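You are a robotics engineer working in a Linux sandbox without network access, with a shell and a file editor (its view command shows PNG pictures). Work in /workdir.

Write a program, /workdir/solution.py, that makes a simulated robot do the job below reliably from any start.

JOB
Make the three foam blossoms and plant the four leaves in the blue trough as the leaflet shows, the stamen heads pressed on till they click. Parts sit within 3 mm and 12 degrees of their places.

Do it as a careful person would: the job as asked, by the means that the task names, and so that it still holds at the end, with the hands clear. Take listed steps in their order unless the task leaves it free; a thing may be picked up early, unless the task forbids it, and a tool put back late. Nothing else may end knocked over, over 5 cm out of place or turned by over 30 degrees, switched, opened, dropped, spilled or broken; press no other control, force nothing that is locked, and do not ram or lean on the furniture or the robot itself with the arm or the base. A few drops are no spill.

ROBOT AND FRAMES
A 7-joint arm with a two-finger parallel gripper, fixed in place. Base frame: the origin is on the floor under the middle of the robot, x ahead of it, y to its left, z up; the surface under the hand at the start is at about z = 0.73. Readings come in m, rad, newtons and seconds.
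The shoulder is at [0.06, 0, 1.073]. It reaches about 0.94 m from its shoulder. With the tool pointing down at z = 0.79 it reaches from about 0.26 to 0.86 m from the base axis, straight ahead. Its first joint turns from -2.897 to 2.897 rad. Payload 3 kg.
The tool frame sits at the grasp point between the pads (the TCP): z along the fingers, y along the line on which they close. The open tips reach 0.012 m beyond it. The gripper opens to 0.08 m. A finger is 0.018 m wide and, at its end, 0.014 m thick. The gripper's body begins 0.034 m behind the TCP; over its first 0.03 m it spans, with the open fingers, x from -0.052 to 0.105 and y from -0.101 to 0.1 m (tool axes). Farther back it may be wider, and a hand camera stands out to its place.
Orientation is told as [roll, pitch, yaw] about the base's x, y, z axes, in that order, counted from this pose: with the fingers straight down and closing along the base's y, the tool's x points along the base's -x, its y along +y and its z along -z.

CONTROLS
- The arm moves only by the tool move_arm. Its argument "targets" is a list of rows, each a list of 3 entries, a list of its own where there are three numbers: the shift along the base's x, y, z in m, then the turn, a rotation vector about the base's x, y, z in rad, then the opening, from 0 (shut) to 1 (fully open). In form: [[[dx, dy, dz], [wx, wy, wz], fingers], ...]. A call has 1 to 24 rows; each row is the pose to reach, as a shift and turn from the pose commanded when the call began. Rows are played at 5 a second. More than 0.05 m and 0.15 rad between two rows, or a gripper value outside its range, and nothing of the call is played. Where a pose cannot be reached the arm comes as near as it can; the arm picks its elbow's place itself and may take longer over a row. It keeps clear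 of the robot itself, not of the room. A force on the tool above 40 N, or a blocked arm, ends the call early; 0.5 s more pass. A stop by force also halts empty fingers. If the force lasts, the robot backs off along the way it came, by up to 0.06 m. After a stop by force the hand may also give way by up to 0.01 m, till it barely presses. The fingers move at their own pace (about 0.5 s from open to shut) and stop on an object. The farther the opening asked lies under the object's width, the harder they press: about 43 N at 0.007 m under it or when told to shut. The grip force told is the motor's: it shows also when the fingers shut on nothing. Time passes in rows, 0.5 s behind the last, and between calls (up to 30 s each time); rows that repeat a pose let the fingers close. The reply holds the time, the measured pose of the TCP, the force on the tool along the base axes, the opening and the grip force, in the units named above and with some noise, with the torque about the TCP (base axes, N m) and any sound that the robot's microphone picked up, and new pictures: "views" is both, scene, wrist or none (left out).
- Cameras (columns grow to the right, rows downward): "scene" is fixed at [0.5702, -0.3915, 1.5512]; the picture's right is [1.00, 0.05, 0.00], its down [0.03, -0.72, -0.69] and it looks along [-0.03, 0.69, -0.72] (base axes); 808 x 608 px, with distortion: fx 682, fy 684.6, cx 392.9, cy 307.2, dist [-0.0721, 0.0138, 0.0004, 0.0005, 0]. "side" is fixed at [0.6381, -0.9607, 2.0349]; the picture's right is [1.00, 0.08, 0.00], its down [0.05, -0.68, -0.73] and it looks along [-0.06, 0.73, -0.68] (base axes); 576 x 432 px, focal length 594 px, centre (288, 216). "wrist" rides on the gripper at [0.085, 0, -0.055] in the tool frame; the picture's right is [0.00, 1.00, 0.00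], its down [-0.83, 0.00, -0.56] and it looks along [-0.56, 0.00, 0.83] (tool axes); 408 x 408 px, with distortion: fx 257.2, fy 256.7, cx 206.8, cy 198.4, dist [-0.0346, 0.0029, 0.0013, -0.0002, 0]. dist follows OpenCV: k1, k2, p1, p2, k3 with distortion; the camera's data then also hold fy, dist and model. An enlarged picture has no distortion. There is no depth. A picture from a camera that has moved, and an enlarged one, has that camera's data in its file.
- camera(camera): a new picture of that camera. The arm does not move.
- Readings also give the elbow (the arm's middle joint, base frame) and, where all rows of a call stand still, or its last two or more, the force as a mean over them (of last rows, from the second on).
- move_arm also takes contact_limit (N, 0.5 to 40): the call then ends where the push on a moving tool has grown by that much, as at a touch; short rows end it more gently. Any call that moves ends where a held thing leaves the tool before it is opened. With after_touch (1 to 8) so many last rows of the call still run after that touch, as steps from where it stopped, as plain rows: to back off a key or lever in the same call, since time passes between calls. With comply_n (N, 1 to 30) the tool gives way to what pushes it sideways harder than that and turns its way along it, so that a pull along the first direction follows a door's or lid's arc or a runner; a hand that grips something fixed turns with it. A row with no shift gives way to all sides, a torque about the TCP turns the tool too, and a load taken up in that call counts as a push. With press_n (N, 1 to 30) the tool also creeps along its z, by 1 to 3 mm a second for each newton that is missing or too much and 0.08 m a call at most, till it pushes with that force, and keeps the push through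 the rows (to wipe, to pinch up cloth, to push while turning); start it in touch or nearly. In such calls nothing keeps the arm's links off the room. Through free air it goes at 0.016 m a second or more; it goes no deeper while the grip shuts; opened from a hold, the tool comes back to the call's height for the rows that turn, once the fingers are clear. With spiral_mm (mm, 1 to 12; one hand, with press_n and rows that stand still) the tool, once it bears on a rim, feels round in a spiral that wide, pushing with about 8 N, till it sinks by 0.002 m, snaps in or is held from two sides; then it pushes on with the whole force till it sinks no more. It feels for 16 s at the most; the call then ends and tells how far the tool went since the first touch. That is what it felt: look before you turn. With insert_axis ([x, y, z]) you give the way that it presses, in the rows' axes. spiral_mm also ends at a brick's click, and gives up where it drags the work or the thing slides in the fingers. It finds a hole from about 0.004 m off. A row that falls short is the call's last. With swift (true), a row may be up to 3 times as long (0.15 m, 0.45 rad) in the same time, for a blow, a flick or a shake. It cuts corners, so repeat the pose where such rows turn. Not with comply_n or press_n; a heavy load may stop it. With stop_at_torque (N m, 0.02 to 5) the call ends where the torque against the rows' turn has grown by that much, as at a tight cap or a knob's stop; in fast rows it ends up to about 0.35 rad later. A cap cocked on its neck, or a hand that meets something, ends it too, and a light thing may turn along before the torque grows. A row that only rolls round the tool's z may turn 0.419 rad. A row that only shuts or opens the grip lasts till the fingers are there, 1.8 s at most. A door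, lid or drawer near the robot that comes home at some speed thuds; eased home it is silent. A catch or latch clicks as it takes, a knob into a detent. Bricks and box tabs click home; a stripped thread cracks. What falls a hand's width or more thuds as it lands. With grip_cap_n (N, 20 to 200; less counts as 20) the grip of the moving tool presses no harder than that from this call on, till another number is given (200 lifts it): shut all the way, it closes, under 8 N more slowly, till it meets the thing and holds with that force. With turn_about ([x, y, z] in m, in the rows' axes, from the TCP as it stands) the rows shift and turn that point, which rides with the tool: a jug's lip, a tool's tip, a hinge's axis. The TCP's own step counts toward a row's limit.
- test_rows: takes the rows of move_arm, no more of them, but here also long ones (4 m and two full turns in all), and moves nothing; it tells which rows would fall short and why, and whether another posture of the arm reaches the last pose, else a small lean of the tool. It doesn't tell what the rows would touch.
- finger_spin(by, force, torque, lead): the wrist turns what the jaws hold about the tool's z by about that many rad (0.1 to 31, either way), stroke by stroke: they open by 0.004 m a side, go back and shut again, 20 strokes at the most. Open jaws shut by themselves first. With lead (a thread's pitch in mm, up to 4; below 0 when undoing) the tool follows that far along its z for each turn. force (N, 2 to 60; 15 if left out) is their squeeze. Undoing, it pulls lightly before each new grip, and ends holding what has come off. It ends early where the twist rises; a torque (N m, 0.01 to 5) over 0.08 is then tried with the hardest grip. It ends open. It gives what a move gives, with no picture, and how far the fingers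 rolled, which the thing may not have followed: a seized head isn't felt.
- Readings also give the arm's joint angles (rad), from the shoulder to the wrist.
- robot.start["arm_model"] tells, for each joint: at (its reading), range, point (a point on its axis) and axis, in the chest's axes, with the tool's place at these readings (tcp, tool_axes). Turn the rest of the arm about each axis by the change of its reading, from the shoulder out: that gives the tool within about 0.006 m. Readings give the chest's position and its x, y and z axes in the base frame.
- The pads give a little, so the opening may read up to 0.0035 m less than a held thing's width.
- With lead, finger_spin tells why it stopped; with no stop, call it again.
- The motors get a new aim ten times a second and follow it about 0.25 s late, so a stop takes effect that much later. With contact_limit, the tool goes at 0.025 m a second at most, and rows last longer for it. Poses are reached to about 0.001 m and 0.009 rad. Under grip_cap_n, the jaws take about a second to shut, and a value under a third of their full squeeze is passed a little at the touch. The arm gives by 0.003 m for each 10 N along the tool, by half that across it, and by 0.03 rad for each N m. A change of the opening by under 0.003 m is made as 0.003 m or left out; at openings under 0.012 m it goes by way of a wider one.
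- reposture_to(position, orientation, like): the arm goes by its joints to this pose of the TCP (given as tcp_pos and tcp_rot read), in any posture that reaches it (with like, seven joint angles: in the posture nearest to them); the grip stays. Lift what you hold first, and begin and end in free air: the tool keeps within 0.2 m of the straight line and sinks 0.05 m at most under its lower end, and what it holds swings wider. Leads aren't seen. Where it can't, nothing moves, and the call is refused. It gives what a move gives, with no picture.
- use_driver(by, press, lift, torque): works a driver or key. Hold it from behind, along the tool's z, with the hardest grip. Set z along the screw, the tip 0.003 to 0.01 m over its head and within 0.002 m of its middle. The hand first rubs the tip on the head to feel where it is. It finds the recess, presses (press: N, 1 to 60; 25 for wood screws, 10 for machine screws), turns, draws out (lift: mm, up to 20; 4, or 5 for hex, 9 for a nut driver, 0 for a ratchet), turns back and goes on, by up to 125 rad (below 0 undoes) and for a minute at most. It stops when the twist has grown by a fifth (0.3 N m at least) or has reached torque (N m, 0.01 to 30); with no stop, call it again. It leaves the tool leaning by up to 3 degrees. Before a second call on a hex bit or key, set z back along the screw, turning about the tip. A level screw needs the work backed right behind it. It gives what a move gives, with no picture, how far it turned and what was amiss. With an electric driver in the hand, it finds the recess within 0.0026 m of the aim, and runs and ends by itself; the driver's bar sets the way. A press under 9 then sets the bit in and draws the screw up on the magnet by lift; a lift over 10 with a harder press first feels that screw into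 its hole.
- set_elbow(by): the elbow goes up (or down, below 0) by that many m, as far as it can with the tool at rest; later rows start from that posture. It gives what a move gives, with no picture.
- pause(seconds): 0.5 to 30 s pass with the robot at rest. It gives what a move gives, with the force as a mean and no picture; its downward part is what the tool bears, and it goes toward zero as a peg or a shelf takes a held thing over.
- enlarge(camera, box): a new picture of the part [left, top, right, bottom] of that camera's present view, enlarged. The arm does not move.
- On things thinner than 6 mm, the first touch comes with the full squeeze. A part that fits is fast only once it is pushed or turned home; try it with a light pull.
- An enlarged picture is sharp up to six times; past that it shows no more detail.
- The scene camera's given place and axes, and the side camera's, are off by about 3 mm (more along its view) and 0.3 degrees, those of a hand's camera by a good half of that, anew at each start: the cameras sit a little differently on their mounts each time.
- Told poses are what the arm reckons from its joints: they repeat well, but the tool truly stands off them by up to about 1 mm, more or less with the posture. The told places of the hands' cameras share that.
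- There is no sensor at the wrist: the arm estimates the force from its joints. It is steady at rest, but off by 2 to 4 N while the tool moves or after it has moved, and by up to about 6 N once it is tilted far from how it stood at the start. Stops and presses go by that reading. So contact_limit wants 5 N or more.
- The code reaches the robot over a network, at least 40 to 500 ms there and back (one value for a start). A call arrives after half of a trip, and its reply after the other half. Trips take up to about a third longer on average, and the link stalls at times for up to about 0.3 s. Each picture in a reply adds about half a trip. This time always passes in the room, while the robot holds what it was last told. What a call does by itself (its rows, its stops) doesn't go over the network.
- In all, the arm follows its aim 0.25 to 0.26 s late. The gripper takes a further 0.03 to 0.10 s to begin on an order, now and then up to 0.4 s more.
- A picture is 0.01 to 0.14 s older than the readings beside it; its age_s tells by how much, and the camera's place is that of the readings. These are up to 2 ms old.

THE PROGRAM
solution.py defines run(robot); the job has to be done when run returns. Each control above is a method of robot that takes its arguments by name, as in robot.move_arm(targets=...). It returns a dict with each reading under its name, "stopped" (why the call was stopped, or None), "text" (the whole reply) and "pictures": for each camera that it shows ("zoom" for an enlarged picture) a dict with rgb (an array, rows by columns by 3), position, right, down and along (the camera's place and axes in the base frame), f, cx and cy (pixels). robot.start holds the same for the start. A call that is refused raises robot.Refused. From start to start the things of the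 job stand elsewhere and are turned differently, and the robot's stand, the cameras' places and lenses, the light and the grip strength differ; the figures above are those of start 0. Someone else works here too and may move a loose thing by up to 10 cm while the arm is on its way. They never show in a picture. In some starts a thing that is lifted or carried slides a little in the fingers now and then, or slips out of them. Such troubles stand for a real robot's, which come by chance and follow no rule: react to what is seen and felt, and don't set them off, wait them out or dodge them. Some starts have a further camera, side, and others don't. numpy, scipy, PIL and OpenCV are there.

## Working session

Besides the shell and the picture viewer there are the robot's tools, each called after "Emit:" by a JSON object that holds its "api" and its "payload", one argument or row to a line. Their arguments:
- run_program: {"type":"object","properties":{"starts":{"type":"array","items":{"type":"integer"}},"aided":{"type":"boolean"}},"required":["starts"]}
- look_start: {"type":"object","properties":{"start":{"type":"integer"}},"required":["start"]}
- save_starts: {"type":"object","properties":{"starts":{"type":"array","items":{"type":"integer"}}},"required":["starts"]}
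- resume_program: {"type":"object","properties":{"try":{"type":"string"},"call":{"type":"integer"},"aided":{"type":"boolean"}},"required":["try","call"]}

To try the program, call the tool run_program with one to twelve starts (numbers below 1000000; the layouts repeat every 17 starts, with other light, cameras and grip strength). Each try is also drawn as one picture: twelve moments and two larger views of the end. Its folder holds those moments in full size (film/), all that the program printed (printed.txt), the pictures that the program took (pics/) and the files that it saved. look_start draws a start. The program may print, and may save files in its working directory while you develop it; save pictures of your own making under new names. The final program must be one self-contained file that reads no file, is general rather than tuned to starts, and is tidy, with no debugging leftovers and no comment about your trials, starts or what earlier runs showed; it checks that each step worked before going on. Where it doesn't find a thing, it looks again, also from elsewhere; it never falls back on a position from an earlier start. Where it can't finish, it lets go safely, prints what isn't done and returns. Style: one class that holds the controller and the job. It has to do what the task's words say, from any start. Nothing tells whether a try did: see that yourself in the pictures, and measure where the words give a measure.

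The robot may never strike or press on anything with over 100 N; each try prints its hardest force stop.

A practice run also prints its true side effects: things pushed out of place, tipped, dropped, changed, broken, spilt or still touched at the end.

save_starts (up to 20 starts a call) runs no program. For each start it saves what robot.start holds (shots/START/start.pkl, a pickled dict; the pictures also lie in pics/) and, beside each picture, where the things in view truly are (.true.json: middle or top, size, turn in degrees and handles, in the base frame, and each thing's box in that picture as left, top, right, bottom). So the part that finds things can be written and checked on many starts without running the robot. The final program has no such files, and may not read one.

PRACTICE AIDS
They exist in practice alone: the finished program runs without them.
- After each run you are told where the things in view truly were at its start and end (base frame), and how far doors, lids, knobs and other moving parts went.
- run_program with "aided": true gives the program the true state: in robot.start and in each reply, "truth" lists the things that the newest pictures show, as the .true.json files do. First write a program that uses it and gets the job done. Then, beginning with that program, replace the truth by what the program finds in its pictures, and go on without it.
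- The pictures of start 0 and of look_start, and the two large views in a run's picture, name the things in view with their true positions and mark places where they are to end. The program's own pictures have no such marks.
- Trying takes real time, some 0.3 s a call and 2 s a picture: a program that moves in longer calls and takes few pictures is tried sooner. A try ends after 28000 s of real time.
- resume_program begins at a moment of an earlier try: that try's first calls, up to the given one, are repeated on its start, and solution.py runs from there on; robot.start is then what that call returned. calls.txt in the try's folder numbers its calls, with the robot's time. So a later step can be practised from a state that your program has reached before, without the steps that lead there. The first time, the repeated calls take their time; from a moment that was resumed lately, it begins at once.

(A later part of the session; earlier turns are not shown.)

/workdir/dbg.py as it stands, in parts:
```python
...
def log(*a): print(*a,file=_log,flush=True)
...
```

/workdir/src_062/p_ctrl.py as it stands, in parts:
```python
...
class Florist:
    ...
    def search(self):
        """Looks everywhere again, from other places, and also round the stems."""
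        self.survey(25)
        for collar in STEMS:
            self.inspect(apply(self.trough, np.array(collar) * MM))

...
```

View /workdir/v/a.png

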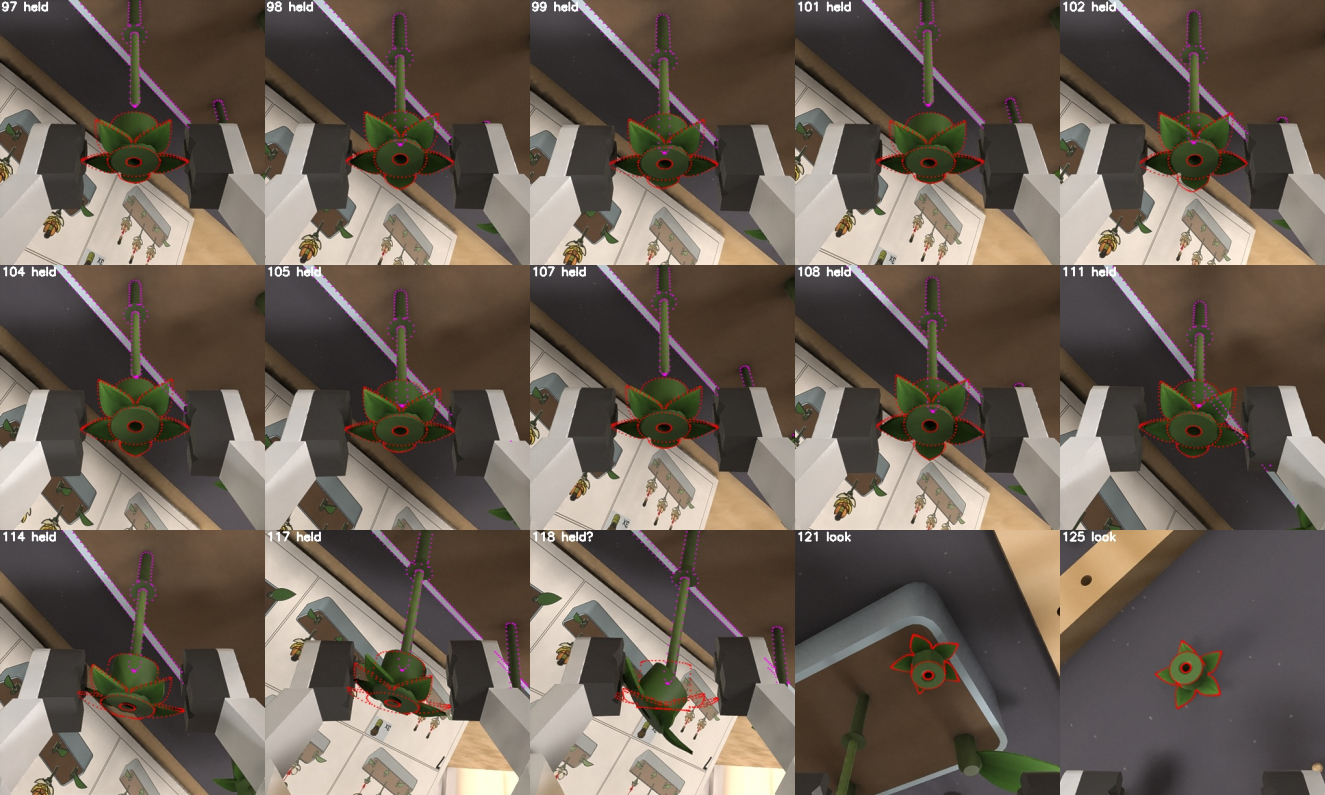

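```bash
cd /workdir && cat st.py off.py | head -70; cat > e2.py <<'P'
import re,glob,numpy as np
rows=[]
for fn in sorted(glob.glob('runs/0[3-6]*_start*/log.txt')):
    run=fn.split('/')[1]
    if int(run[:3])<37: continue
    L=open(fn).read().split('\n'); kind=None
    for i,l in enumerate(L):
        if l.startswith('=='): kind=l.split()[1]
        if l.startswith('  hover home') and kind in('calyx','large','medium','small'):
            P=lambda s,k:np.array(re.search(k+r'\[([^\]]*)\]',s)[1].split(),float)
            goal=P(l,'xyz'); j=i+1; H=[]
            prev=[x for x in L[max(0,i-12):i] if x.startswith('  held')]
            while j<len(L) and not L[j].startswith('  lower') and not L[j].startswith('=='):
                if L[j].startswith('  held'): H.append(L[j])
                j+=1
            if not H or j>=len(L) or not prev: continue
            res=L[j].split()[1] if L[j].startswith('  lower') else 'X'
            out=next((x for x in L[j:j+12] if 'SITS' in x or 'sits badly' in x or x.startswith('==')),'')
            d=re.search(r' d([\d.]+) a',out)
            h=H[0]; m=float(re.search(r'moved([\d.]+)',h)[1]); xyz=P(h,'xyz'); t=float(re.search(r'tilt([\d.]+)',h)[1])
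            ih=np.array(re.search(r'\[([^\]]*)\]',h)[1].split(),float); ih0=np.array(re.search(r'\[([^\]]*)\]',prev[-1])[1].split(),float)
            mouth=70.3+18*(abs(goal[0])<40)
            rows.append((run,kind,m,np.hypot(*(xyz-goal)[:2]),xyz[2]-(mouth-4.5),ih0[2]-ih[2],t,res,float(d[1]) if d and res=='True' else -1,re.search(r'(d\d\d\d)',h)[1],float(re.search(r'fit([\d.]+)',h)[1]),len(H)))
print(len(rows))
ok=[r for r in rows if r[7]=='True' and 0<=r[8]<4]
print('ok',len(ok),np.percentile([r[2:7] for r in ok],[50,90,99,100],axis=0).round(1))
f='%s %-6s m%.1f off%.1f dz%.1f up%.1f t%.0f %s d%.0f %s f%.2f n%d'
print('let go, not on the pin'); [print(f%r) for r in rows if r[7]=='True' and r[8]>=4]
print('ok with m>1.8'); [print(f%r) for r in ok if r[2]>1.8]
print('refused'); [print(f%r) for r in rows if r[7]!='True']
P
python3 e2.py
```

```text
from dev import *
def desc(T): return 'xyz%s yaw%.0f tilt%.0f'%(np.round(T[:3,3]/MM),heading(T[:3,0]),angle(T[:3,2],UP))
class Fake:
    def __init__(s,run): s.start=pickle.load(open('runs/%s/start.pkl'%run,'rb'))
def state(run,n):
    f=Florist(Fake(run)); r=f.reply; vars(f).update(pickle.load(open('runs/%s/s%04d.pkl'%(run,n),'rb'))); f.reply=r; return f
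def say(r,p):
    if not r: return print('  none')
    G=r.grasp.tools; print('  ->',r.target.role,desc(r.target.pose),'c%.1f th%.0f ln%.0f w%.0f'%(r.cost,angle(G[:3,2],-UP),angle((p.pose@G)[:3,2],-UP),r.grasp.width/MM),np.round(G[:3,3]/MM,1))
from dev import *
class Fake:
    def __init__(s,start): s.start=pickle.load(open(f'/workdir/shots/{start%17}/start.pkl','rb'))
def florist(start):
    w,L=pickle.load(open('/workdir/layouts.pkl','rb'))[start]
    f=Florist(Fake(start)); f.set_world(w,f.robot.start); f.loose=[Record(**q) for q in L]; x={7:2,8:2,11:-41,15:16}.get(start%17,-20); f.leaflet=LEAFLET+np.array([[x-6,x+6],[0,0],[0,0]])*MM; return f
def desc(T): return 'xyz%s yaw%.0f tilt%.0f'%(np.round(T[:3,3]/MM),heading(T[:3,0]),angle(T[:3,2],UP))
def one(start):
    f=florist(start); out=[]; slots=make_slots(); n=0
    for k,p in enumerate(f.loose):
        if p.kind not in KINDS: continue
        ss=[s for s in slots if s.kind==p.kind]; slot=ss[n%len(ss)]; n+=1; t=time.time(); T0=p.pose; txt='%d %s %s'%(start,p.kind,desc(p.pose)); worst=0
        f.planted={s.name:make_part(s.kind,s.pose,True) for s in slots[:slots.index(slot)]}
        keep=f.loose; done={s.kind for s in slots[:slots.index(ss[0])]}; f.loose=[q for q in keep if q.kind not in done]
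        for step in range(4):
            try:
                r=f.plan(p,slot); G=r.grasp.tools; worst=max(worst,r.cost)
                txt+=' -> %s %s c%.1f th%.0f ln%.0f w%.0f'%(r.target.role,np.round(r.target.pose[:3,3]/MM).astype(int),r.cost,angle(G[:3,2],-UP),angle((p.pose@G)[:3,2],-UP),r.grasp.width/MM)
            except Trouble as e: txt+=' !! %s'%e; worst=99; break
            if r.target.role=='home': break
            p.pose=r.target.pose
            if r.target.role=='rest':
                if p.kind=='leaf': sd=np.sign(p.pose[2,1]); p.pose=p.pose@spin(sd*20-np.degrees(np.arcsin(p.pose[2,0]))*sd)
                p.pose=shifted(p.pose,-UP*room_gap(apply(p.pose,MODELS[p.kind].vertices)).min())
        p.pose=T0; f.loose=keep
        if worst>LIM or time.time()-t>15: out.append(txt+' %.0fs'%(time.time()-t))
    return out
if __name__=='__main__':
    import multiprocessing as mp
    KINDS=sys.argv[1].split(','); LIM=float(sys.argv[2]); print({k:len(g.cost) for k,g in GRASPS.items()})
    for r in mp.Pool(2).imap(one,list(map(int,sys.argv[3:])) or range(17)):
        if r: print('\n'.join(r),flush=True)
1129
ok 956 [[1.1 0.7 0.2 0.1 2.4]
 [2.4 1.3 0.9 0.5 5.5]
 [2.9 1.8 1.5 1.  7.1]
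 [3.  2.2 2.1 1.8 8.8]]
let go, not on the pin
039_start28 large  m2.0 off0.6 dz2.4 up0.9 t4 True d5 d118 f0.78 n1
043_start64 large  m1.1 off0.6 dz0.3 up0.5 t2 True d9 d131 f0.82 n1
044_start68 small  m2.4 off1.3 dz0.1 up-0.1 t5 True d6 d169 f0.73 n1
055_start102 large  m2.9 off1.4 dz1.1 up1.2 t6 True d7 d138 f0.83 n1
061_start112 medium m2.8 off0.6 dz3.1 up1.6 t4 True d5 d117 f0.90 n1
ok with m>1.8
037_start20 calyx  m2.5 off0.4 dz0.0 up0.1 t4 True d0 d109 f0.73 n1
037_start20 large  m2.0 off1.2 dz1.3 up0.5 t5 True d0 d116 f0.87 n1
037_start20 large  m2.4 off1.2 dz-0.3 up0.1 t6 True d0 d123 f0.83 n1
037_start20 large  m3.0 off1.9 dz-0.4 up0.4 t6 True d0 d129 f0.86 n1
037_start20 medium m2.0 off1.2 dz0.2 up0.2 t4 True d2 d136 f0.87 n1
037_start20 medium m2.9 off1.7 dz-0.3 up-0.3 t6 True d1 d142 f0.86 n1
037_start20 medium m2.0 off0.9 dz0.7 up0.4 t5 True d0 d148 f0.86 n1
037_start21 calyx  m2.0 off0.7 dz-0.3 up-0.1 t4 True d0 d107 f0.75 n1
037_start21 large  m1.9 off1.2 dz0.5 up0.5 t4 True d0 d132 f0.80 n1
037_start21 medium m2.4 off0.9 dz0.6 up0.3 t6 True d1 d139 f0.83 n1
037_start22 medium m2.6 off1.3 dz1.5 up0.8 t6 True d1 d154 f0.84 n1
037_start22 medium m2.2 off1.1 dz0.2 up0.5 t5 True d1 d158 f0.82 n1
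037_start22 small  m2.8 off1.8 dz0.8 up1.2 t5 True d0 d168 f0.78 n1
037_start23 calyx  m2.9 off0.6 dz0.6 up0.9 t7 True d1 d122 f0.82 n1
037_start23 calyx  m2.2 off0.6 dz-1.5 up-0.4 t5 True d1 d133 f0.83 n1
037_start23 large  m2.9 off1.2 dz0.8 up0.7 t7 True d1 d154 f0.87 n1
037_start24 medium m2.8 off1.6 dz0.3 up0.3 t6 True d1 d130 f0.83 n1
037_start24 small  m1.9 off1.2 dz0.5 up-0.2 t5 True d1 d144 f0.77 n1
037_start26 medium m2.0 off0.8 dz-0.4 up-0.1 t5 True d0 d145 f0.83 n1
037_start26 small  m1.9 off0.5 dz0.8 up0.3 t5 True d2 d172 f0.72 n1
037_start27 calyx  m2.1 off0.2 dz-0.3 up-0.1 t4 True d0 d098 f0.74 n1
037_start27 large  m2.3 off1.1 dz0.6 up0.4 t6 True d0 d107 f0.88 n1
037_start27 large  m2.8 off1.5 dz-0.7 up-0.6 t7 True d0 d121 f0.80 n1
037_start27 medium m1.9 off1.4 dz-0.4 up-0.2 t4 True d1 d136 f0.86 n1
037_start31 medium m2.1 off1.1 dz0.3 up0.1 t4 True d1 d117 f0.86 n1
037_start32 large  m3.0 off1.0 dz0.8 up0.6 t7 True d0 d107 f0.81 n1
037_start32 medium m2.3 off1.2 dz0.1 up0.3 t5 True d1 d128 f0.82 n1
037_start32 small  m2.0 off0.5 dz0.8 up0.3 t4 True d1 d156 f0.76 n1
037_start32 small  m2.4 off2.2 dz-0.2 up0.3 t5 True d2 d188 f0.79 n1
039_start28 calyx  m2.6 off0.7 dz-0.1 up-0.2 t7 True d0 d090 f0.80 n1
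039_start28 small  m1.9 off1.3 dz0.1 up0.0 t6 True d2 d175 f0.76 n1
039_start32 calyx  m2.0 off0.9 dz-0.3 up-0.4 t3 True d0 d077 f0.74 n1
039_start32 large  m2.4 off1.1 dz0.7 up0.0 t6 True d1 d090 f0.78 n1
039_start32 medium m2.1 off1.5 dz-0.1 up0.3 t4 True d1 d111 f0.84 n1
039_start32 medium m2.1 off0.9 dz0.8 up0.4 t5 True d1 d123 f0.78 n1
039_start36 calyx  m2.1 off0.9 dz0.9 up0.4 t4 True d0 d094 f0.73 n1
039_start36 calyx  m2.6 off0.8 dz0.5 up0.3 t6 True d0 d125 f0.67 n1
039_start36 large  m2.8 off1.3 dz0.8 up0.7 t7 True d0 d134 f0.83 n1
039_start42 large  m2.1 off1.4 dz0.8 up0.4 t4 True d0 d105 f0.85 n1
039_start42 medium m2.2 off0.5 dz0.2 up-0.2 t5 True d0 d151 f0.80 n1
039_start42 small  m2.1 off0.7 dz1.6 up1.3 t3 True d1 d168 f0.79 n1
039_start46 calyx  m2.0 off0.9 dz0.3 up0.6 t5 True d1 d071 f0.78 n1
039_start46 calyx  m2.3 off0.9 dz0.8 up0.4 t5 True d0 d078 f0.79 n1
039_start46 medium m2.1 off1.5 dz0.6 up0.3 t5 True d1 d111 f0.81 n1
039_start46 medium m2.3 off1.6 dz0.1 up-0.3 t5 True d0 d117 f0.78 n1
039_start46 small  m2.1 off0.6 dz1.9 up1.3 t1 True d1 d138 f0.75 n1
039_start47 calyx  m2.4 off0.7 dz-0.9 up0.0 t4 True d0 d133 f0.73 n1
039_start47 large  m2.2 off0.5 dz0.2 up0.1 t5 True d0 d152 f0.78 n1
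039_start47 medium m2.5 off1.2 dz0.0 up0.4 t6 True d1 d169 f0.84 n1
039_start47 small  m2.9 off1.5 dz0.4 up0.9 t6 True d0 d195 f0.80 n1
039_start50 medium m2.4 off1.3 dz0.3 up-0.2 t6 True d0 d105 f0.87 n1
039_start50 medium m1.9 off0.9 dz0.6 up-0.1 t5 True d1 d111 f0.82 n1
039_start51 medium m2.0 off1.0 dz1.2 up0.6 t5 True d0 d114 f0.87 n1
039_start51 medium m2.2 off0.8 dz0.9 up0.3 t5 True d1 d118 f0.86 n1
039_start52 large  m2.1 off0.4 dz0.5 up0.0 t6 True d1 d084 f0.82 n1
039_start52 medium m2.5 off0.8 dz-0.1 up0.4 t5 True d0 d099 f0.77 n1
039_start53 large  m2.9 off1.2 dz0.9 up0.6 t7 True d1 d088 f0.84 n1
039_start53 medium m1.9 off0.8 dz0.7 up0.4 t4 True d1 d111 f0.84 n1
039_start53 medium m2.4 off1.3 dz1.3 up0.8 t6 True d1 d126 f0.85 n1
043_start54 calyx  m2.3 off0.1 dz0.8 up0.8 t5 True d1 d070 f0.75 n1
043_start54 calyx  m2.1 off1.4 dz-0.7 up0.0 t4 True d1 d079 f0.75 n1
043_start54 calyx  m2.0 off0.7 dz-0.4 up-0.1 t6 True d0 d085 f0.81 n1
043_start54 medium m2.8 off1.7 dz0.4 up0.5 t6 True d2 d112 f0.81 n1
043_start54 medium m2.9 off1.2 dz0.2 up0.0 t6 True d1 d118 f0.80 n1
043_start54 medium m1.9 off1.3 dz1.0 up0.5 t4 True d2 d124 f0.84 n1
043_start54 small  m2.7 off1.1 dz0.5 up0.5 t6 True d2 d131 f0.77 n1
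043_start55 calyx  m2.2 off1.0 dz-0.6 up0.0 t4 True d0 d101 f0.76 n1
043_start55 large  m1.9 off1.3 dz0.9 up0.4 t4 True d0 d124 f0.82 n1
043_start55 medium m2.0 off1.0 dz0.7 up0.3 t5 True d1 d135 f0.85 n1
043_start55 small  m1.9 off1.0 dz0.1 up0.5 t4 True d0 d160 f0.83 n1
043_start56 large  m3.0 off1.6 dz0.2 up0.5 t7 True d0 d108 f0.78 n1
043_start56 large  m1.9 off1.0 dz-0.7 up-0.2 t4 True d0 d116 f0.83 n1
043_start56 medium m2.2 off0.9 dz0.2 up0.4 t5 True d0 d127 f0.84 n1
043_start57 calyx  m1.9 off0.3 dz0.9 up0.4 t5 True d0 d090 f0.79 n1
043_start57 medium m2.1 off1.6 dz0.1 up-0.1 t4 True d2 d128 f0.81 n1
043_start57 small  m2.4 off1.8 dz0.2 up0.6 t5 True d2 d158 f0.83 n1
043_start58 large  m2.0 off0.8 dz-0.1 up0.4 t5 True d0 d091 f0.81 n1
043_start58 large  m2.9 off0.9 dz1.1 up0.7 t6 True d2 d095 f0.79 n1
043_start58 large  m2.0 off1.1 dz-0.5 up0.2 t3 True d1 d099 f0.83 n1
043_start58 medium m2.3 off1.1 dz0.6 up0.3 t5 True d2 d112 f0.78 n1
043_start58 small  m2.1 off1.3 dz0.7 up-0.1 t5 True d2 d128 f0.74 n1
043_start58 small  m2.8 off1.0 dz1.0 up1.0 t5 True d2 d135 f0.80 n1
043_start58 small  m2.1 off0.8 dz0.1 up0.2 t5 True d2 d139 f0.71 n1
043_start59 large  m2.4 off0.9 dz0.4 up0.5 t5 True d0 d121 f0.72 n1
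043_start59 large  m2.3 off0.7 dz0.0 up0.5 t5 True d0 d125 f0.83 n1
043_start60 calyx  m2.1 off0.5 dz-0.2 up0.5 t4 True d1 d101 f0.80 n1
043_start60 large  m2.2 off1.2 dz-0.4 up0.0 t5 True d0 d125 f0.80 n1
043_start60 medium m3.0 off1.5 dz-0.7 up0.7 t7 True d1 d145 f0.88 n1
043_start60 medium m2.2 off1.2 dz-0.6 up-0.2 t6 True d1 d151 f0.83 n1
043_start60 small  m2.4 off1.5 dz-0.9 up0.2 t6 True d2 d163 f0.77 n1
043_start62 calyx  m2.0 off0.1 dz0.1 up0.5 t5 True d0 d095 f0.77 n1
043_start62 large  m2.0 off0.9 dz0.7 up0.6 t5 True d0 d106 f0.87 n1
043_start64 large  m2.3 off1.2 dz0.1 up0.2 t6 True d0 d109 f0.79 n1
043_start64 small  m2.8 off1.4 dz0.1 up0.7 t6 True d1 d172 f0.78 n1
043_start66 medium m2.3 off1.0 dz0.6 up0.1 t6 True d0 d118 f0.79 n1
043_start66 medium m2.6 off1.8 dz-0.2 up-0.4 t6 True d0 d130 f0.85 n1
044_start68 large  m2.0 off0.8 dz0.6 up0.3 t5 True d1 d095 f0.68 n1
044_start68 large  m1.9 off0.4 dz0.1 up-0.3 t4 True d1 d117 f0.82 n1
044_start68 medium m2.1 off1.9 dz-1.3 up-1.0 t2 True d1 d131 f0.84 n1
044_start68 medium m2.2 off1.0 dz-0.2 up-0.4 t5 True d1 d143 f0.87 n1
044_start68 small  m1.9 off0.5 dz0.5 up0.1 t4 True d2 d150 f0.85 n1
044_start69 medium m2.2 off0.6 dz0.3 up-0.1 t6 True d1 d121 f0.87 n1
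044_start69 small  m2.0 off1.4 dz0.3 up0.0 t6 True d0 d135 f0.74 n1
044_start69 small  m2.4 off1.5 dz0.0 up0.4 t4 True d1 d142 f0.79 n1
044_start70 calyx  m2.2 off0.3 dz-0.3 up-0.2 t6 True d0 d098 f0.79 n1
044_start70 medium m2.1 off0.8 dz0.6 up0.7 t5 True d0 d164 f0.85 n1
044_start76 medium m2.4 off1.1 dz-1.1 up-0.8 t6 True d1 d141 f0.77 n1
044_start76 medium m2.6 off1.2 dz0.1 up0.4 t6 True d2 d147 f0.76 n1
044_start76 small  m2.3 off0.9 dz0.9 up0.6 t5 True d2 d166 f0.71 n1
044_start78 large  m2.3 off1.0 dz-0.4 up0.2 t6 True d1 d120 f0.84 n1
044_start78 large  m2.8 off1.3 dz-0.4 up-0.5 t7 True d1 d137 f0.80 n1
044_start78 large  m2.0 off1.2 dz0.7 up0.4 t5 True d1 d145 f0.85 n1
044_start78 small  m2.6 off1.3 dz0.4 up0.0 t7 True d2 d180 f0.77 n1
044_start79 large  m2.0 off0.9 dz0.0 up0.3 t4 True d1 d118 f0.85 n1
044_start79 small  m2.9 off1.0 dz0.4 up0.0 t7 True d1 d160 f0.81 n1
044_start80 large  m2.4 off1.8 dz0.5 up0.4 t5 True d1 d130 f0.81 n1
044_start80 medium m2.2 off1.4 dz-0.5 up0.3 t4 True d2 d147 f0.85 n1
044_start82 calyx  m2.6 off1.7 dz0.8 up0.6 t6 True d0 d078 f0.96 n1
044_start84 large  m2.2 off1.1 dz0.6 up0.6 t5 True d0 d111 f0.86 n1
044_start84 medium m2.7 off1.1 dz-0.5 up-0.2 t6 True d1 d134 f0.92 n1
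044_start84 medium m2.2 off1.1 dz0.3 up-0.1 t6 True d0 d140 f0.86 n1
052_start85 large  m2.9 off1.2 dz0.3 up-0.1 t7 True d0 d109 f0.80 n1
052_start85 medium m2.5 off1.4 dz0.0 up-0.3 t6 True d0 d138 f0.78 n1
052_start86 small  m2.6 off0.2 dz1.5 up1.8 t4 True d0 d117 f0.79 n1
052_start87 calyx  m2.4 off0.4 dz1.3 up0.7 t6 True d0 d088 f0.90 n1
052_start88 large  m2.4 off1.3 dz0.5 up0.5 t6 True d0 d107 f0.83 n1
052_start88 medium m2.5 off0.8 dz-0.4 up-0.3 t6 True d0 d126 f0.86 n1
052_start88 small  m2.2 off0.9 dz0.8 up0.4 t5 True d0 d141 f0.82 n1
052_start89 medium m2.0 off1.5 dz0.6 up0.0 t4 True d1 d123 f0.84 n1
052_start89 small  m2.9 off1.5 dz0.6 up-0.2 t7 True d2 d137 f0.81 n1
052_start89 small  m2.4 off1.2 dz1.3 up0.6 t6 True d1 d151 f0.83 n1
052_start90 large  m2.3 off1.1 dz0.3 up0.3 t5 True d1 d106 f0.82 n1
052_start90 medium m2.0 off0.8 dz-0.2 up0.2 t4 True d1 d121 f0.81 n1
052_start91 calyx  m2.0 off0.8 dz0.6 up0.6 t5 True d0 d090 f0.85 n1
052_start91 large  m2.4 off1.3 dz-0.4 up0.4 t6 True d0 d113 f0.83 n1
052_start91 medium m2.3 off0.8 dz-0.2 up0.4 t5 True d1 d134 f0.82 n1
052_start91 small  m2.8 off1.1 dz0.0 up0.0 t7 True d1 d158 f0.81 n1
052_start92 medium m1.9 off1.1 dz0.4 up0.3 t4 True d0 d112 f0.84 n1
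052_start92 medium m2.6 off2.1 dz-0.3 up0.3 t5 True d0 d118 f0.80 n1
052_start92 small  m2.7 off0.4 dz1.5 up1.2 t6 True d0 d131 f0.73 n1
052_start93 calyx  m2.4 off1.0 dz-0.3 up-0.5 t6 True d1 d088 f0.85 n1
052_start93 small  m2.5 off1.0 dz-0.3 up-0.1 t6 True d0 d151 f0.76 n1
052_start94 large  m2.4 off1.2 dz0.5 up0.4 t5 True d0 d124 f0.81 n1
052_start94 medium m2.3 off1.2 dz0.9 up0.4 t5 True d1 d131 f0.81 n1
052_start94 medium m1.9 off0.5 dz-0.3 up0.3 t5 True d1 d137 f0.80 n1
052_start94 medium m2.7 off0.4 dz0.0 up0.0 t7 True d1 d143 f0.81 n1
052_start94 small  m2.0 off1.3 dz-0.4 up0.3 t5 True d1 d150 f0.81 n1
055_start100 large  m2.7 off1.1 dz1.1 up0.7 t7 True d1 d103 f0.82 n1
055_start100 large  m2.1 off0.9 dz0.0 up0.3 t5 True d1 d116 f0.84 n1
055_start100 medium m2.7 off1.1 dz0.5 up0.4 t6 True d1 d137 f0.82 n1
055_start100 small  m1.9 off1.3 dz1.6 up0.6 t4 True d0 d159 f0.73 n1
055_start101 large  m2.1 off1.1 dz-0.2 up0.1 t5 True d0 d110 f0.87 n1
055_start101 medium m2.1 off0.9 dz-0.1 up0.3 t5 True d0 d119 f0.84 n1
055_start101 medium m2.7 off1.2 dz0.6 up-0.4 t6 True d0 d137 f0.89 n1
055_start101 small  m2.5 off1.9 dz-3.0 up-1.4 t1 True d0 d150 f0.77 n1
055_start102 calyx  m2.7 off0.4 dz0.2 up0.4 t5 True d0 d109 f0.67 n1
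055_start103 large  m2.0 off0.5 dz0.0 up0.3 t4 True d0 d113 f0.82 n1
055_start103 small  m3.0 off0.6 dz1.1 up1.3 t7 True d0 d153 f0.69 n1
055_start104 calyx  m1.9 off0.8 dz-0.2 up0.1 t3 True d0 d085 f0.78 n1
055_start104 large  m2.6 off1.6 dz0.3 up0.2 t6 True d0 d112 f0.83 n1
055_start104 medium m2.4 off1.1 dz0.2 up-0.2 t5 True d0 d135 f0.83 n1
055_start104 medium m2.9 off1.5 dz0.4 up0.0 t6 True d1 d153 f0.85 n1
055_start95 medium m1.9 off1.2 dz0.2 up0.0 t4 True d0 d129 f0.79 n1
055_start95 medium m2.1 off1.8 dz0.5 up0.3 t3 True d0 d133 f0.80 n1
055_start96 large  m2.9 off0.9 dz0.7 up0.8 t7 True d1 d100 f0.86 n1
055_start96 medium m2.5 off1.0 dz-0.4 up-0.5 t5 True d0 d125 f0.89 n1
055_start96 small  m1.9 off0.8 dz1.0 up0.2 t5 True d1 d142 f0.77 n1
055_start96 small  m2.0 off0.3 dz0.9 up0.5 t4 True d0 d146 f0.77 n1
055_start97 large  m2.4 off1.7 dz-0.2 up0.3 t6 True d0 d082 f0.87 n1
055_start97 medium m2.8 off1.0 dz-0.5 up-0.5 t6 True d0 d105 f0.79 n1
055_start98 calyx  m2.2 off0.9 dz1.2 up0.6 t5 True d0 d126 f0.81 n1
055_start98 large  m2.6 off1.5 dz0.2 up0.5 t6 True d1 d138 f0.81 n1
< truncated lines 226-257 >
...0 d134 f0.84 n1
061_start113 calyx  m2.1 off0.6 dz0.8 up0.7 t5 True d2 d089 f0.73 n1
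061_start113 medium m2.6 off1.9 dz1.4 up0.7 t6 True d1 d144 f0.79 n1
061_start113 medium m2.5 off1.6 dz1.2 up0.5 t6 True d2 d167 f0.79 n1
061_start113 small  m2.1 off0.8 dz0.3 up0.5 t4 True d2 d187 f0.78 n1
061_start113 small  m3.0 off1.3 dz0.4 up0.8 t8 True d2 d191 f0.79 n1
061_start114 medium m1.9 off1.1 dz-0.4 up0.0 t5 True d0 d101 f0.86 n1
061_start115 large  m2.9 off1.2 dz0.2 up0.3 t7 True d0 d100 f0.79 n1
061_start115 medium m2.4 off1.4 dz1.3 up0.9 t6 True d0 d130 f0.84 n1
061_start115 small  m2.0 off1.5 dz-0.6 up0.0 t5 True d1 d139 f0.79 n1
061_start116 calyx  m1.9 off1.3 dz-0.4 up-0.2 t2 True d1 d109 f0.75 n1
061_start116 large  m2.1 off1.1 dz-0.6 up-0.2 t4 True d0 d126 f0.82 n1
061_start116 medium m2.5 off0.6 dz0.7 up0.5 t6 True d1 d147 f0.82 n1
061_start116 small  m2.5 off0.7 dz0.2 up0.3 t6 True d1 d160 f0.78 n1
061_start116 small  m2.4 off0.9 dz0.1 up0.4 t6 True d0 d168 f0.81 n1
061_start116 small  m1.9 off0.7 dz0.5 up0.4 t5 True d1 d172 f0.80 n1
062_start117 medium m2.5 off1.2 dz0.4 up0.4 t6 True d1 d168 f0.86 n2
062_start117 small  m2.2 off1.3 dz-0.5 up-0.6 t5 True d1 d194 f0.73 n2
062_start118 medium m2.3 off1.1 dz0.7 up0.4 t6 True d0 d105 f0.78 n2
062_start118 medium m2.5 off1.0 dz0.1 up-0.3 t6 True d0 d112 f0.78 n2
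062_start118 medium m2.2 off1.3 dz0.2 up0.2 t4 True d0 d138 f0.78 n2
062_start118 small  m2.1 off0.8 dz0.3 up0.2 t5 True d1 d150 f0.72 n2
062_start119 medium m2.2 off1.4 dz1.3 up0.5 t5 True d2 d129 f0.85 n2
062_start119 small  m2.6 off1.5 dz0.5 up0.2 t5 True d2 d145 f0.76 n2
062_start121 calyx  m2.1 off0.6 dz0.0 up0.6 t5 True d0 d074 f0.91 n2
062_start122 calyx  m2.3 off0.8 dz0.5 up-0.1 t4 True d0 d073 f0.75 n2
062_start122 large  m2.7 off0.7 dz-0.4 up0.0 t7 True d0 d097 f0.87 n2
062_start122 medium m2.0 off0.9 dz0.4 up0.3 t4 True d0 d123 f0.85 n2
062_start122 medium m1.9 off0.7 dz0.8 up0.0 t5 True d0 d137 f0.80 n2
062_start122 small  m2.6 off0.5 dz2.1 up1.6 t2 True d1 d145 f0.75 n2
062_start123 medium m2.5 off0.9 dz0.4 up-0.2 t6 True d1 d146 f0.84 n2
062_start124 calyx  m2.7 off1.5 dz-0.1 up0.5 t6 True d0 d087 f0.75 n2
062_start124 large  m2.0 off1.0 dz0.8 up0.4 t5 True d0 d103 f0.84 n2
062_start124 large  m2.4 off1.0 dz0.6 up0.5 t5 True d0 d108 f0.81 n2
062_start124 large  m2.6 off1.4 dz-0.2 up0.5 t6 True d0 d113 f0.82 n2
062_start124 medium m2.6 off1.4 dz0.4 up0.4 t6 True d1 d125 f0.85 n2
062_start125 calyx  m2.2 off0.1 dz0.4 up0.6 t6 True d0 d104 f0.74 n2
062_start125 large  m2.0 off0.9 dz-0.1 up0.1 t5 True d1 d122 f0.84 n2
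062_start125 large  m2.8 off1.3 dz0.4 up0.5 t6 True d0 d127 f0.80 n2
062_start125 large  m2.3 off1.0 dz-0.6 up-0.2 t6 True d0 d134 f0.89 n2
062_start125 medium m2.8 off1.2 dz-0.9 up-0.4 t6 True d1 d158 f0.88 n2
062_start125 small  m3.0 off1.3 dz0.5 up0.4 t9 True d2 d178 f0.77 n2
062_start127 large  m2.1 off1.0 dz0.5 up0.6 t5 True d1 d121 f0.85 n2
062_start127 medium m1.9 off1.6 dz0.8 up0.3 t4 True d0 d139 f0.83 n2
062_start128 large  m2.3 off1.2 dz0.3 up0.0 t6 True d0 d127 f0.85 n2
062_start128 large  m2.6 off1.3 dz0.5 up0.5 t6 True d0 d132 f0.85 n2
062_start128 medium m2.7 off1.0 dz-0.1 up0.1 t7 True d1 d142 f0.86 n2
refused
037_start22 medium m3.5 off1.5 dz1.4 up0.8 t8 False d-1 d151 f0.81 n2
037_start22 small  m4.3 off1.8 dz-0.1 up0.5 t12 False d-1 d165 f0.78 n2
037_start22 small  m3.5 off1.8 dz0.1 up0.8 t8 False d-1 d182 f0.81 n2
037_start23 medium m3.0 off1.2 dz-0.4 up-0.1 t7 False d-1 d171 f0.88 n2
037_start23 medium m6.0 off2.5 dz3.7 up3.6 t9 False d-1 d174 f0.90 n2
037_start23 medium m4.6 off1.8 dz1.2 up-0.2 t10 False d-1 d191 f0.89 n2
037_start23 medium m6.2 off3.1 dz1.3 up0.2 t13 False d-1 d194 f0.90 n2
037_start23 medium m3.3 off2.4 dz1.4 up0.7 t7 False d-1 d197 f0.88 n2
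037_start23 medium m3.6 off1.4 dz1.5 up0.9 t8 False d-1 d200 f0.89 n2
037_start24 calyx  m3.1 off1.5 dz-0.1 up-0.5 t8 False d-1 d097 f0.73 n2
037_start32 large  m3.2 off1.2 dz0.5 up0.7 t7 False d-1 d113 f0.83 n2
037_start32 large  m3.2 off1.8 dz0.7 up0.8 t7 False d-1 d116 f0.82 n2
037_start32 medium m3.0 off1.2 dz0.2 up0.3 t6 False d-1 d140 f0.86 n2
037_start32 medium m4.0 off1.8 dz0.8 up0.8 t8 False d-1 d143 f0.88 n2
037_start32 medium m4.2 off2.3 dz0.9 up1.1 t10 False d-1 d146 f0.88 n2
037_start32 small  m10.1 off5.2 dz0.4 up2.3 t22 X d-1 d168 f0.54 n1
039_start28 large  m3.6 off1.6 dz0.5 up0.6 t8 False d-1 d115 f0.85 n2
039_start28 large  m5.5 off3.2 dz2.1 up0.2 t13 False d-1 d144 f0.83 n2
039_start28 large  m6.7 off2.5 dz2.0 up0.9 t16 False d-1 d147 f0.83 n2
039_start28 small  m5.3 off1.8 dz-0.4 up-0.2 t14 False d-1 d185 f0.76 n2
039_start28 small  m3.7 off1.9 dz-0.4 up0.3 t8 False d-1 d188 f0.78 n2
039_start42 large  m3.7 off1.1 dz1.3 up1.0 t9 False d-1 d102 f0.86 n2
039_start42 large  m3.8 off0.9 dz1.0 up1.1 t9 False d-1 d115 f0.85 n2
039_start42 large  m3.0 off1.2 dz0.7 up0.9 t7 False d-1 d118 f0.84 n2
039_start47 small  m4.0 off1.4 dz0.9 up0.8 t11 False d-1 d192 f0.82 n2
039_start50 small  m3.3 off1.3 dz-2.2 up-1.3 t3 False d-1 d127 f0.77 n2
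039_start51 large  m3.4 off0.6 dz1.4 up0.5 t9 False d-1 d091 f0.79 n2
039_start51 large  m6.3 off3.0 dz0.7 up0.9 t15 False d-1 d094 f0.86 n2
039_start51 medium m3.0 off1.1 dz0.7 up0.5 t7 False d-1 d122 f0.84 n2
039_start51 medium m4.3 off2.2 dz1.1 up0.9 t10 False d-1 d125 f0.87 n2
039_start53 medium m3.1 off1.0 dz0.5 up0.6 t7 False d-1 d123 f0.88 n2
039_start53 small  m3.1 off1.7 dz1.2 up0.4 t7 False d-1 d141 f0.80 n2
043_start55 small  m3.9 off1.5 dz0.3 up0.6 t10 False d-1 d156 f0.81 n2
043_start56 calyx  m3.9 off1.1 dz2.1 up2.4 t5 False d-1 d084 f0.84 n2
043_start56 small  m3.1 off0.9 dz0.7 up0.6 t8 False d-1 d139 f0.83 n2
043_start56 small  m3.1 off1.7 dz0.5 up1.0 t6 False d-1 d142 f0.81 n2
043_start57 large  m3.2 off1.0 dz0.6 up1.0 t8 False d-1 d103 f0.84 n2
043_start57 large  m3.3 off1.5 dz1.1 up1.0 t7 False d-1 d106 f0.80 n2
043_start57 medium m3.6 off1.5 dz-0.6 up-0.5 t8 False d-1 d138 f0.89 n2
043_start57 medium m4.0 off1.9 dz1.6 up1.8 t10 False d-1 d141 f0.91 n2
043_start57 small  m3.2 off1.1 dz-0.1 up0.5 t9 False d-1 d155 f0.76 n2
043_start58 medium m6.5 off2.6 dz0.5 up1.2 t15 False d-1 d118 f0.84 n2
043_start58 small  m3.2 off1.9 dz0.3 up0.6 t9 False d-1 d132 f0.80 n2
043_start59 medium m4.2 off1.4 dz0.5 up0.3 t9 False d-1 d142 f0.79 n2
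043_start59 medium m3.6 off1.6 dz0.8 up0.9 t8 False d-1 d145 f0.82 n2
043_start60 large  m3.4 off0.8 dz-0.6 up-0.2 t9 False d-1 d122 f0.78 n2
043_start60 medium m3.4 off0.9 dz0.5 up0.5 t8 False d-1 d142 f0.89 n2
043_start64 large  m3.1 off1.2 dz0.7 up0.8 t7 False d-1 d125 f0.83 n2
043_start64 large  m4.5 off2.0 dz2.1 up2.5 t8 False d-1 d128 f0.86 n2
043_start66 small  m3.3 off0.4 dz1.5 up1.5 t8 False d-1 d137 f0.75 n2
044_start68 large  m3.5 off1.1 dz0.3 up-0.5 t10 False d-1 d111 f0.75 n2
044_start68 large  m6.1 off3.6 dz-0.2 up-1.2 t13 False d-1 d114 f0.83 n2
044_start69 large  m4.4 off1.8 dz0.9 up1.2 t10 False d-1 d094 f0.78 n2
044_start69 large  m4.1 off1.1 dz1.6 up1.6 t10 False d-1 d097 f0.81 n2
044_start69 small  m5.4 off1.7 dz-1.1 up-0.9 t13 False d-1 d128 f0.72 n2
044_start69 small  m5.4 off1.0 dz2.7 up2.8 t12 False d-1 d131 f0.54 n2
044_start70 medium m3.8 off1.0 dz-0.8 up-0.4 t9 False d-1 d148 f0.88 n2
044_start70 medium m4.6 off0.9 dz3.6 up2.4 t9 False d-1 d151 f0.88 n2
044_start76 medium m3.2 off1.4 dz0.8 up0.6 t7 False d-1 d131 f0.77 n2
044_start76 medium m3.6 off1.5 dz1.0 up0.8 t8 False d-1 d134 f0.77 n2
044_start76 small  m3.7 off0.2 dz2.0 up2.1 t6 False d-1 d163 f0.70 n2
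044_start78 large  m5.0 off2.5 dz-0.4 up-1.1 t12 False d-1 d131 f0.78 n2
044_start78 large  m3.1 off0.4 dz4.0 up2.2 t2 False d-1 d134 f0.78 n2
044_start79 medium m3.1 off1.2 dz-0.3 up-0.4 t7 False d-1 d143 f0.79 n2
044_start79 medium m4.8 off1.5 dz0.4 up0.2 t12 False d-1 d146 f0.85 n2
044_start82 calyx  m3.0 off1.0 dz-1.3 up-0.9 t6 False d-1 d075 f0.95 n2
044_start84 calyx  m3.5 off0.8 dz1.0 up1.0 t8 False d-1 d066 f0.78 n2
044_start84 calyx  m4.0 off1.3 dz1.3 up1.4 t10 False d-1 d069 f0.81 n2
044_start84 calyx  m3.5 off0.8 dz1.1 up1.2 t8 False d-1 d076 f0.84 n2
044_start84 calyx  m3.4 off1.2 dz0.7 up1.3 t9 False d-1 d079 f0.80 n2
044_start84 calyx  m3.2 off0.8 dz-0.7 up-1.2 t8 False d-1 d082 f0.82 n2
044_start84 small  m3.6 off1.2 dz0.1 up0.2 t8 False d-1 d159 f0.80 n2
044_start84 small  m3.9 off2.1 dz0.9 up0.5 t8 False d-1 d162 f0.84 n2
052_start85 large  m3.7 off1.0 dz-0.9 up-0.9 t10 False d-1 d106 f0.75 n2
052_start87 large  m3.2 off1.5 dz-1.2 up-0.2 t9 False d-1 d108 f0.85 n2
052_start89 medium m3.1 off1.5 dz0.7 up0.7 t8 False d-1 d113 f0.86 n2
052_start89 medium m3.4 off1.6 dz0.9 up1.0 t8 False d-1 d116 f0.84 n2
052_start89 small  m3.9 off2.1 dz1.5 up-1.2 t8 False d-1 d141 f0.91 n2
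052_start89 small  m4.9 off2.3 dz1.3 up-0.4 t11 False d-1 d144 f0.89 n2
052_start92 small  m3.0 off1.9 dz0.9 up0.0 t7 False d-1 d139 f0.77 n2
052_start92 small  m4.5 off1.1 dz2.5 up2.3 t8 False d-1 d142 f0.62 n2
055_start100 large  m3.7 off0.6 dz0.7 up1.0 t9 False d-1 d100 f0.79 n2
055_start100 medium m3.1 off1.4 dz0.4 up0.4 t6 False d-1 d143 f0.80 n2
055_start100 medium m3.2 off1.9 dz1.0 up0.6 t7 False d-1 d146 f0.82 n2
055_start100 small  m4.9 off1.8 dz-0.5 up0.7 t12 False d-1 d156 f0.70 n2
055_start101 large  m3.1 off1.7 dz-0.2 up0.5 t7 False d-1 d100 f0.83 n2
055_start101 large  m3.2 off1.8 dz1.1 up1.3 t6 False d-1 d103 f0.84 n2
055_start101 medium m3.7 off1.2 dz-0.3 up-0.3 t9 False d-1 d125 f0.88 n2
055_start101 medium m4.0 off1.9 dz0.4 up1.4 t8 False d-1 d128 f0.89 n2
055_start102 large  m3.9 off0.9 dz0.4 up0.0 t10 False d-1 d135 f0.80 n2
055_start103 calyx  m3.2 off0.9 dz-0.3 up-0.5 t9 False d-1 d071 f0.70 n2
055_start103 calyx  m3.1 off0.8 dz1.2 up0.7 t8 False d-1 d074 f0.72 n2
055_start103 calyx  m5.1 off2.2 dz-0.7 up-0.8 t12 X d-1 d077 f0.71 n1
055_start95 medium m3.9 off1.2 dz-0.4 up-0.4 t9 False d-1 d126 f0.84 n2
055_start98 small  m3.1 off0.8 dz1.2 up0.5 t9 False d-1 d185 f0.79 n2
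060_start102 large  m3.1 off0.9 dz0.0 up-0.1 t8 False d-1 d009 f0.78 n2
060_start102 large  m5.2 off2.6 dz-0.4 up-0.5 t12 False d-1 d012 f0.75 n2
061_start106 medium m3.4 off1.0 dz0.8 up0.7 t8 False d-1 d132 f0.84 n2
061_start106 medium m3.6 off1.1 dz0.6 up0.7 t8 False d-1 d141 f0.81 n2
061_start107 large  m3.4 off1.1 dz-0.1 up0.1 t8 False d-1 d132 f0.87 n2
061_start107 large  m3.3 off1.9 dz0.3 up0.6 t8 False d-1 d135 f0.82 n2
061_start107 medium m3.8 off1.6 dz0.1 up-0.4 t9 False d-1 d149 f0.82 n2
061_start107 medium m3.6 off0.4 dz3.3 up2.1 t6 False d-1 d152 f0.88 n2
061_start107 medium m3.6 off1.5 dz0.9 up0.8 t8 False d-1 d159 f0.84 n2
061_start107 medium m4.1 off2.0 dz0.4 up1.0 t9 False d-1 d162 f0.84 n2
061_start107 medium m3.0 off1.6 dz1.0 up0.5 t7 False d-1 d169 f0.84 n2
061_start107 medium m4.7 off2.1 dz1.1 up1.1 t10 False d-1 d172 f0.83 n2
061_start108 medium m3.1 off1.6 dz0.1 up0.3 t6 False d-1 d120 f0.80 n2
061_start108 small  m3.0 off1.3 dz0.5 up0.4 t8 False d-1 d134 f0.80 n2
061_start108 small  m3.3 off2.0 dz-0.3 up0.6 t8 False d-1 d137 f0.82 n2
061_start109 large  m3.4 off1.3 dz0.7 up0.6 t7 False d-1 d105 f0.84 n2
061_start109 large  m3.5 off1.8 dz1.4 up1.0 t9 False d-1 d108 f0.83 n2
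061_start110 medium m4.2 off0.6 dz1.9 up1.8 t10 False d-1 d130 f0.83 n2
061_start110 medium m4.1 off1.8 dz1.0 up1.0 t9 False d-1 d133 f0.87 n2
061_start112 medium m4.2 off2.1 dz0.1 up-0.5 t10 False d-1 d114 f0.84 n2
061_start113 calyx  m4.7 off1.4 dz1.0 up0.9 t11 False d-1 d103 f0.73 n2
061_start113 large  m3.1 off1.7 dz0.6 up0.7 t7 False d-1 d119 f0.82 n2
061_start113 large  m3.9 off2.1 dz1.7 up1.4 t9 False d-1 d122 f0.80 n2
061_start113 small  m4.7 off0.9 dz4.3 up2.6 t8 False d-1 d180 f0.77 n2
061_start114 small  m5.1 off3.0 dz-3.9 up-2.5 t3 False d-1 d114 f0.80 n2
061_start115 medium m3.3 off2.0 dz0.1 up0.6 t8 False d-1 d127 f0.85 n2
061_start116 calyx  m3.6 off0.5 dz1.5 up0.6 t10 False d-1 d095 f0.75 n2
061_start116 small  m4.0 off1.7 dz-0.5 up0.0 t9 False d-1 d165 f0.78 n2
062_start117 large  m2.5 off1.1 dz0.6 up-0.1 t6 False d-1 d079 f0.83 n3
062_start117 large  m2.0 off1.3 dz1.1 up0.7 t4 False d-1 d083 f0.81 n3
062_start117 large  m3.2 off1.3 dz-0.3 up0.4 t7 False d-1 d099 f0.90 n2
062_start117 large  m2.7 off1.3 dz0.1 up0.9 t6 X d-1 d102 f0.88 n2
062_start118 large  m2.6 off1.7 dz0.7 up0.8 t6 False d-1 d074 f0.82 n3
062_start118 large  m3.7 off1.3 dz-0.6 up-0.3 t9 False d-1 d090 f0.79 n2
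062_start118 large  m3.4 off0.9 dz2.5 up1.9 t6 False d-1 d093 f0.83 n2
062_start118 medium m3.3 off0.9 dz0.2 up-0.3 t8 False d-1 d119 f0.80 n2
062_start118 medium m2.4 off1.7 dz-0.3 up-0.1 t6 False d-1 d122 f0.81 n3
062_start119 large  m3.5 off1.8 dz0.7 up0.8 t8 False d-1 d111 f0.81 n2
062_start119 large  m2.9 off1.9 dz0.7 up0.7 t7 False d-1 d114 f0.80 n3
062_start120 small  m2.4 off0.2 dz2.4 up1.7 t3 False d-1 d124 f0.80 n3
062_start120 small  m3.3 off1.7 dz0.7 up0.8 t7 False d-1 d128 f0.77 n2
062_start121 large  m2.1 off1.3 dz-0.5 up0.0 t6 False d-1 d088 f0.86 n3
062_start121 large  m3.7 off1.3 dz0.8 up1.1 t8 False d-1 d092 f0.79 n2
062_start122 medium m3.3 off0.8 dz-0.7 up-0.3 t8 False d-1 d130 f0.82 n2
062_start122 medium m2.8 off1.5 dz0.6 up0.2 t7 False d-1 d133 f0.84 n3
062_start123 calyx  m1.9 off1.1 dz0.1 up0.7 t5 False d-1 d088 f0.78 n3
062_start123 calyx  m2.8 off1.5 dz0.8 up1.1 t7 False d-1 d092 f0.83 n3
062_start123 calyx  m2.6 off0.8 dz14.3 up-0.1 t8 False d-1 d096 f0.80 n1
062_start123 calyx  m5.9 off2.4 dz0.9 up2.0 t15 False d-1 d098 f0.80 n2
062_start123 calyx  m2.8 off0.5 dz0.7 up1.2 t7 False d-1 d101 f0.88 n3
062_start123 calyx  m1.9 off1.0 dz-0.5 up0.3 t4 False d-1 d112 f0.74 n3
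062_start123 small  m3.2 off1.3 dz0.2 up-0.1 t7 False d-1 d168 f0.94 n2
062_start123 small  m5.0 off1.6 dz1.1 up0.8 t12 False d-1 d171 f0.89 n2
062_start124 calyx  m1.8 off0.3 dz-0.1 up0.0 t3 False d-1 d082 f0.78 n3
062_start124 small  m2.2 off0.9 dz1.0 up1.5 t1 False d-1 d142 f0.72 n3
062_start124 small  m4.7 off0.3 dz2.0 up2.7 t9 False d-1 d147 f0.74 n2
062_start124 small  m2.4 off1.2 dz0.5 up0.3 t8 False d-1 d155 f0.79 n3
062_start124 small  m3.5 off2.3 dz-1.8 up-1.0 t4 False d-1 d159 f0.82 n2
062_start125 medium m3.1 off1.7 dz0.0 up0.3 t7 False d-1 d142 f0.86 n2
062_start125 medium m3.2 off1.4 dz1.6 up0.8 t7 False d-1 d145 f0.90 n2
062_start125 small  m1.8 off1.2 dz-0.1 up0.1 t5 False d-1 d170 f0.78 n3
062_start126 calyx  m3.0 off0.3 dz-1.4 up-0.4 t8 False d-1 d098 f0.83 n3
062_start126 calyx  m3.3 off1.7 dz-0.7 up-0.4 t8 False d-1 d102 f0.80 n2
062_start126 calyx  m3.2 off1.3 dz0.7 up1.0 t8 False d-1 d105 f0.78 n2
062_start126 calyx  m4.9 off2.0 dz-0.4 up0.0 t13 False d-1 d108 f0.82 n2
062_start126 calyx  m3.2 off0.6 dz2.0 up1.3 t8 False d-1 d111 f0.72 n2
062_start126 calyx  m7.8 off1.7 dz4.1 up4.2 t13 False d-1 d114 f0.62 n2
062_start126 calyx  m3.0 off1.2 dz4.0 up2.6 t1 X d-1 d117 f0.59 n1
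062_start128 small  m2.4 off0.9 dz0.6 up0.7 t6 False d-1 d166 f0.80 n3
062_start128 small  m2.7 off1.6 dz-0.3 up0.6 t6 False d-1 d170 f0.72 n3
```

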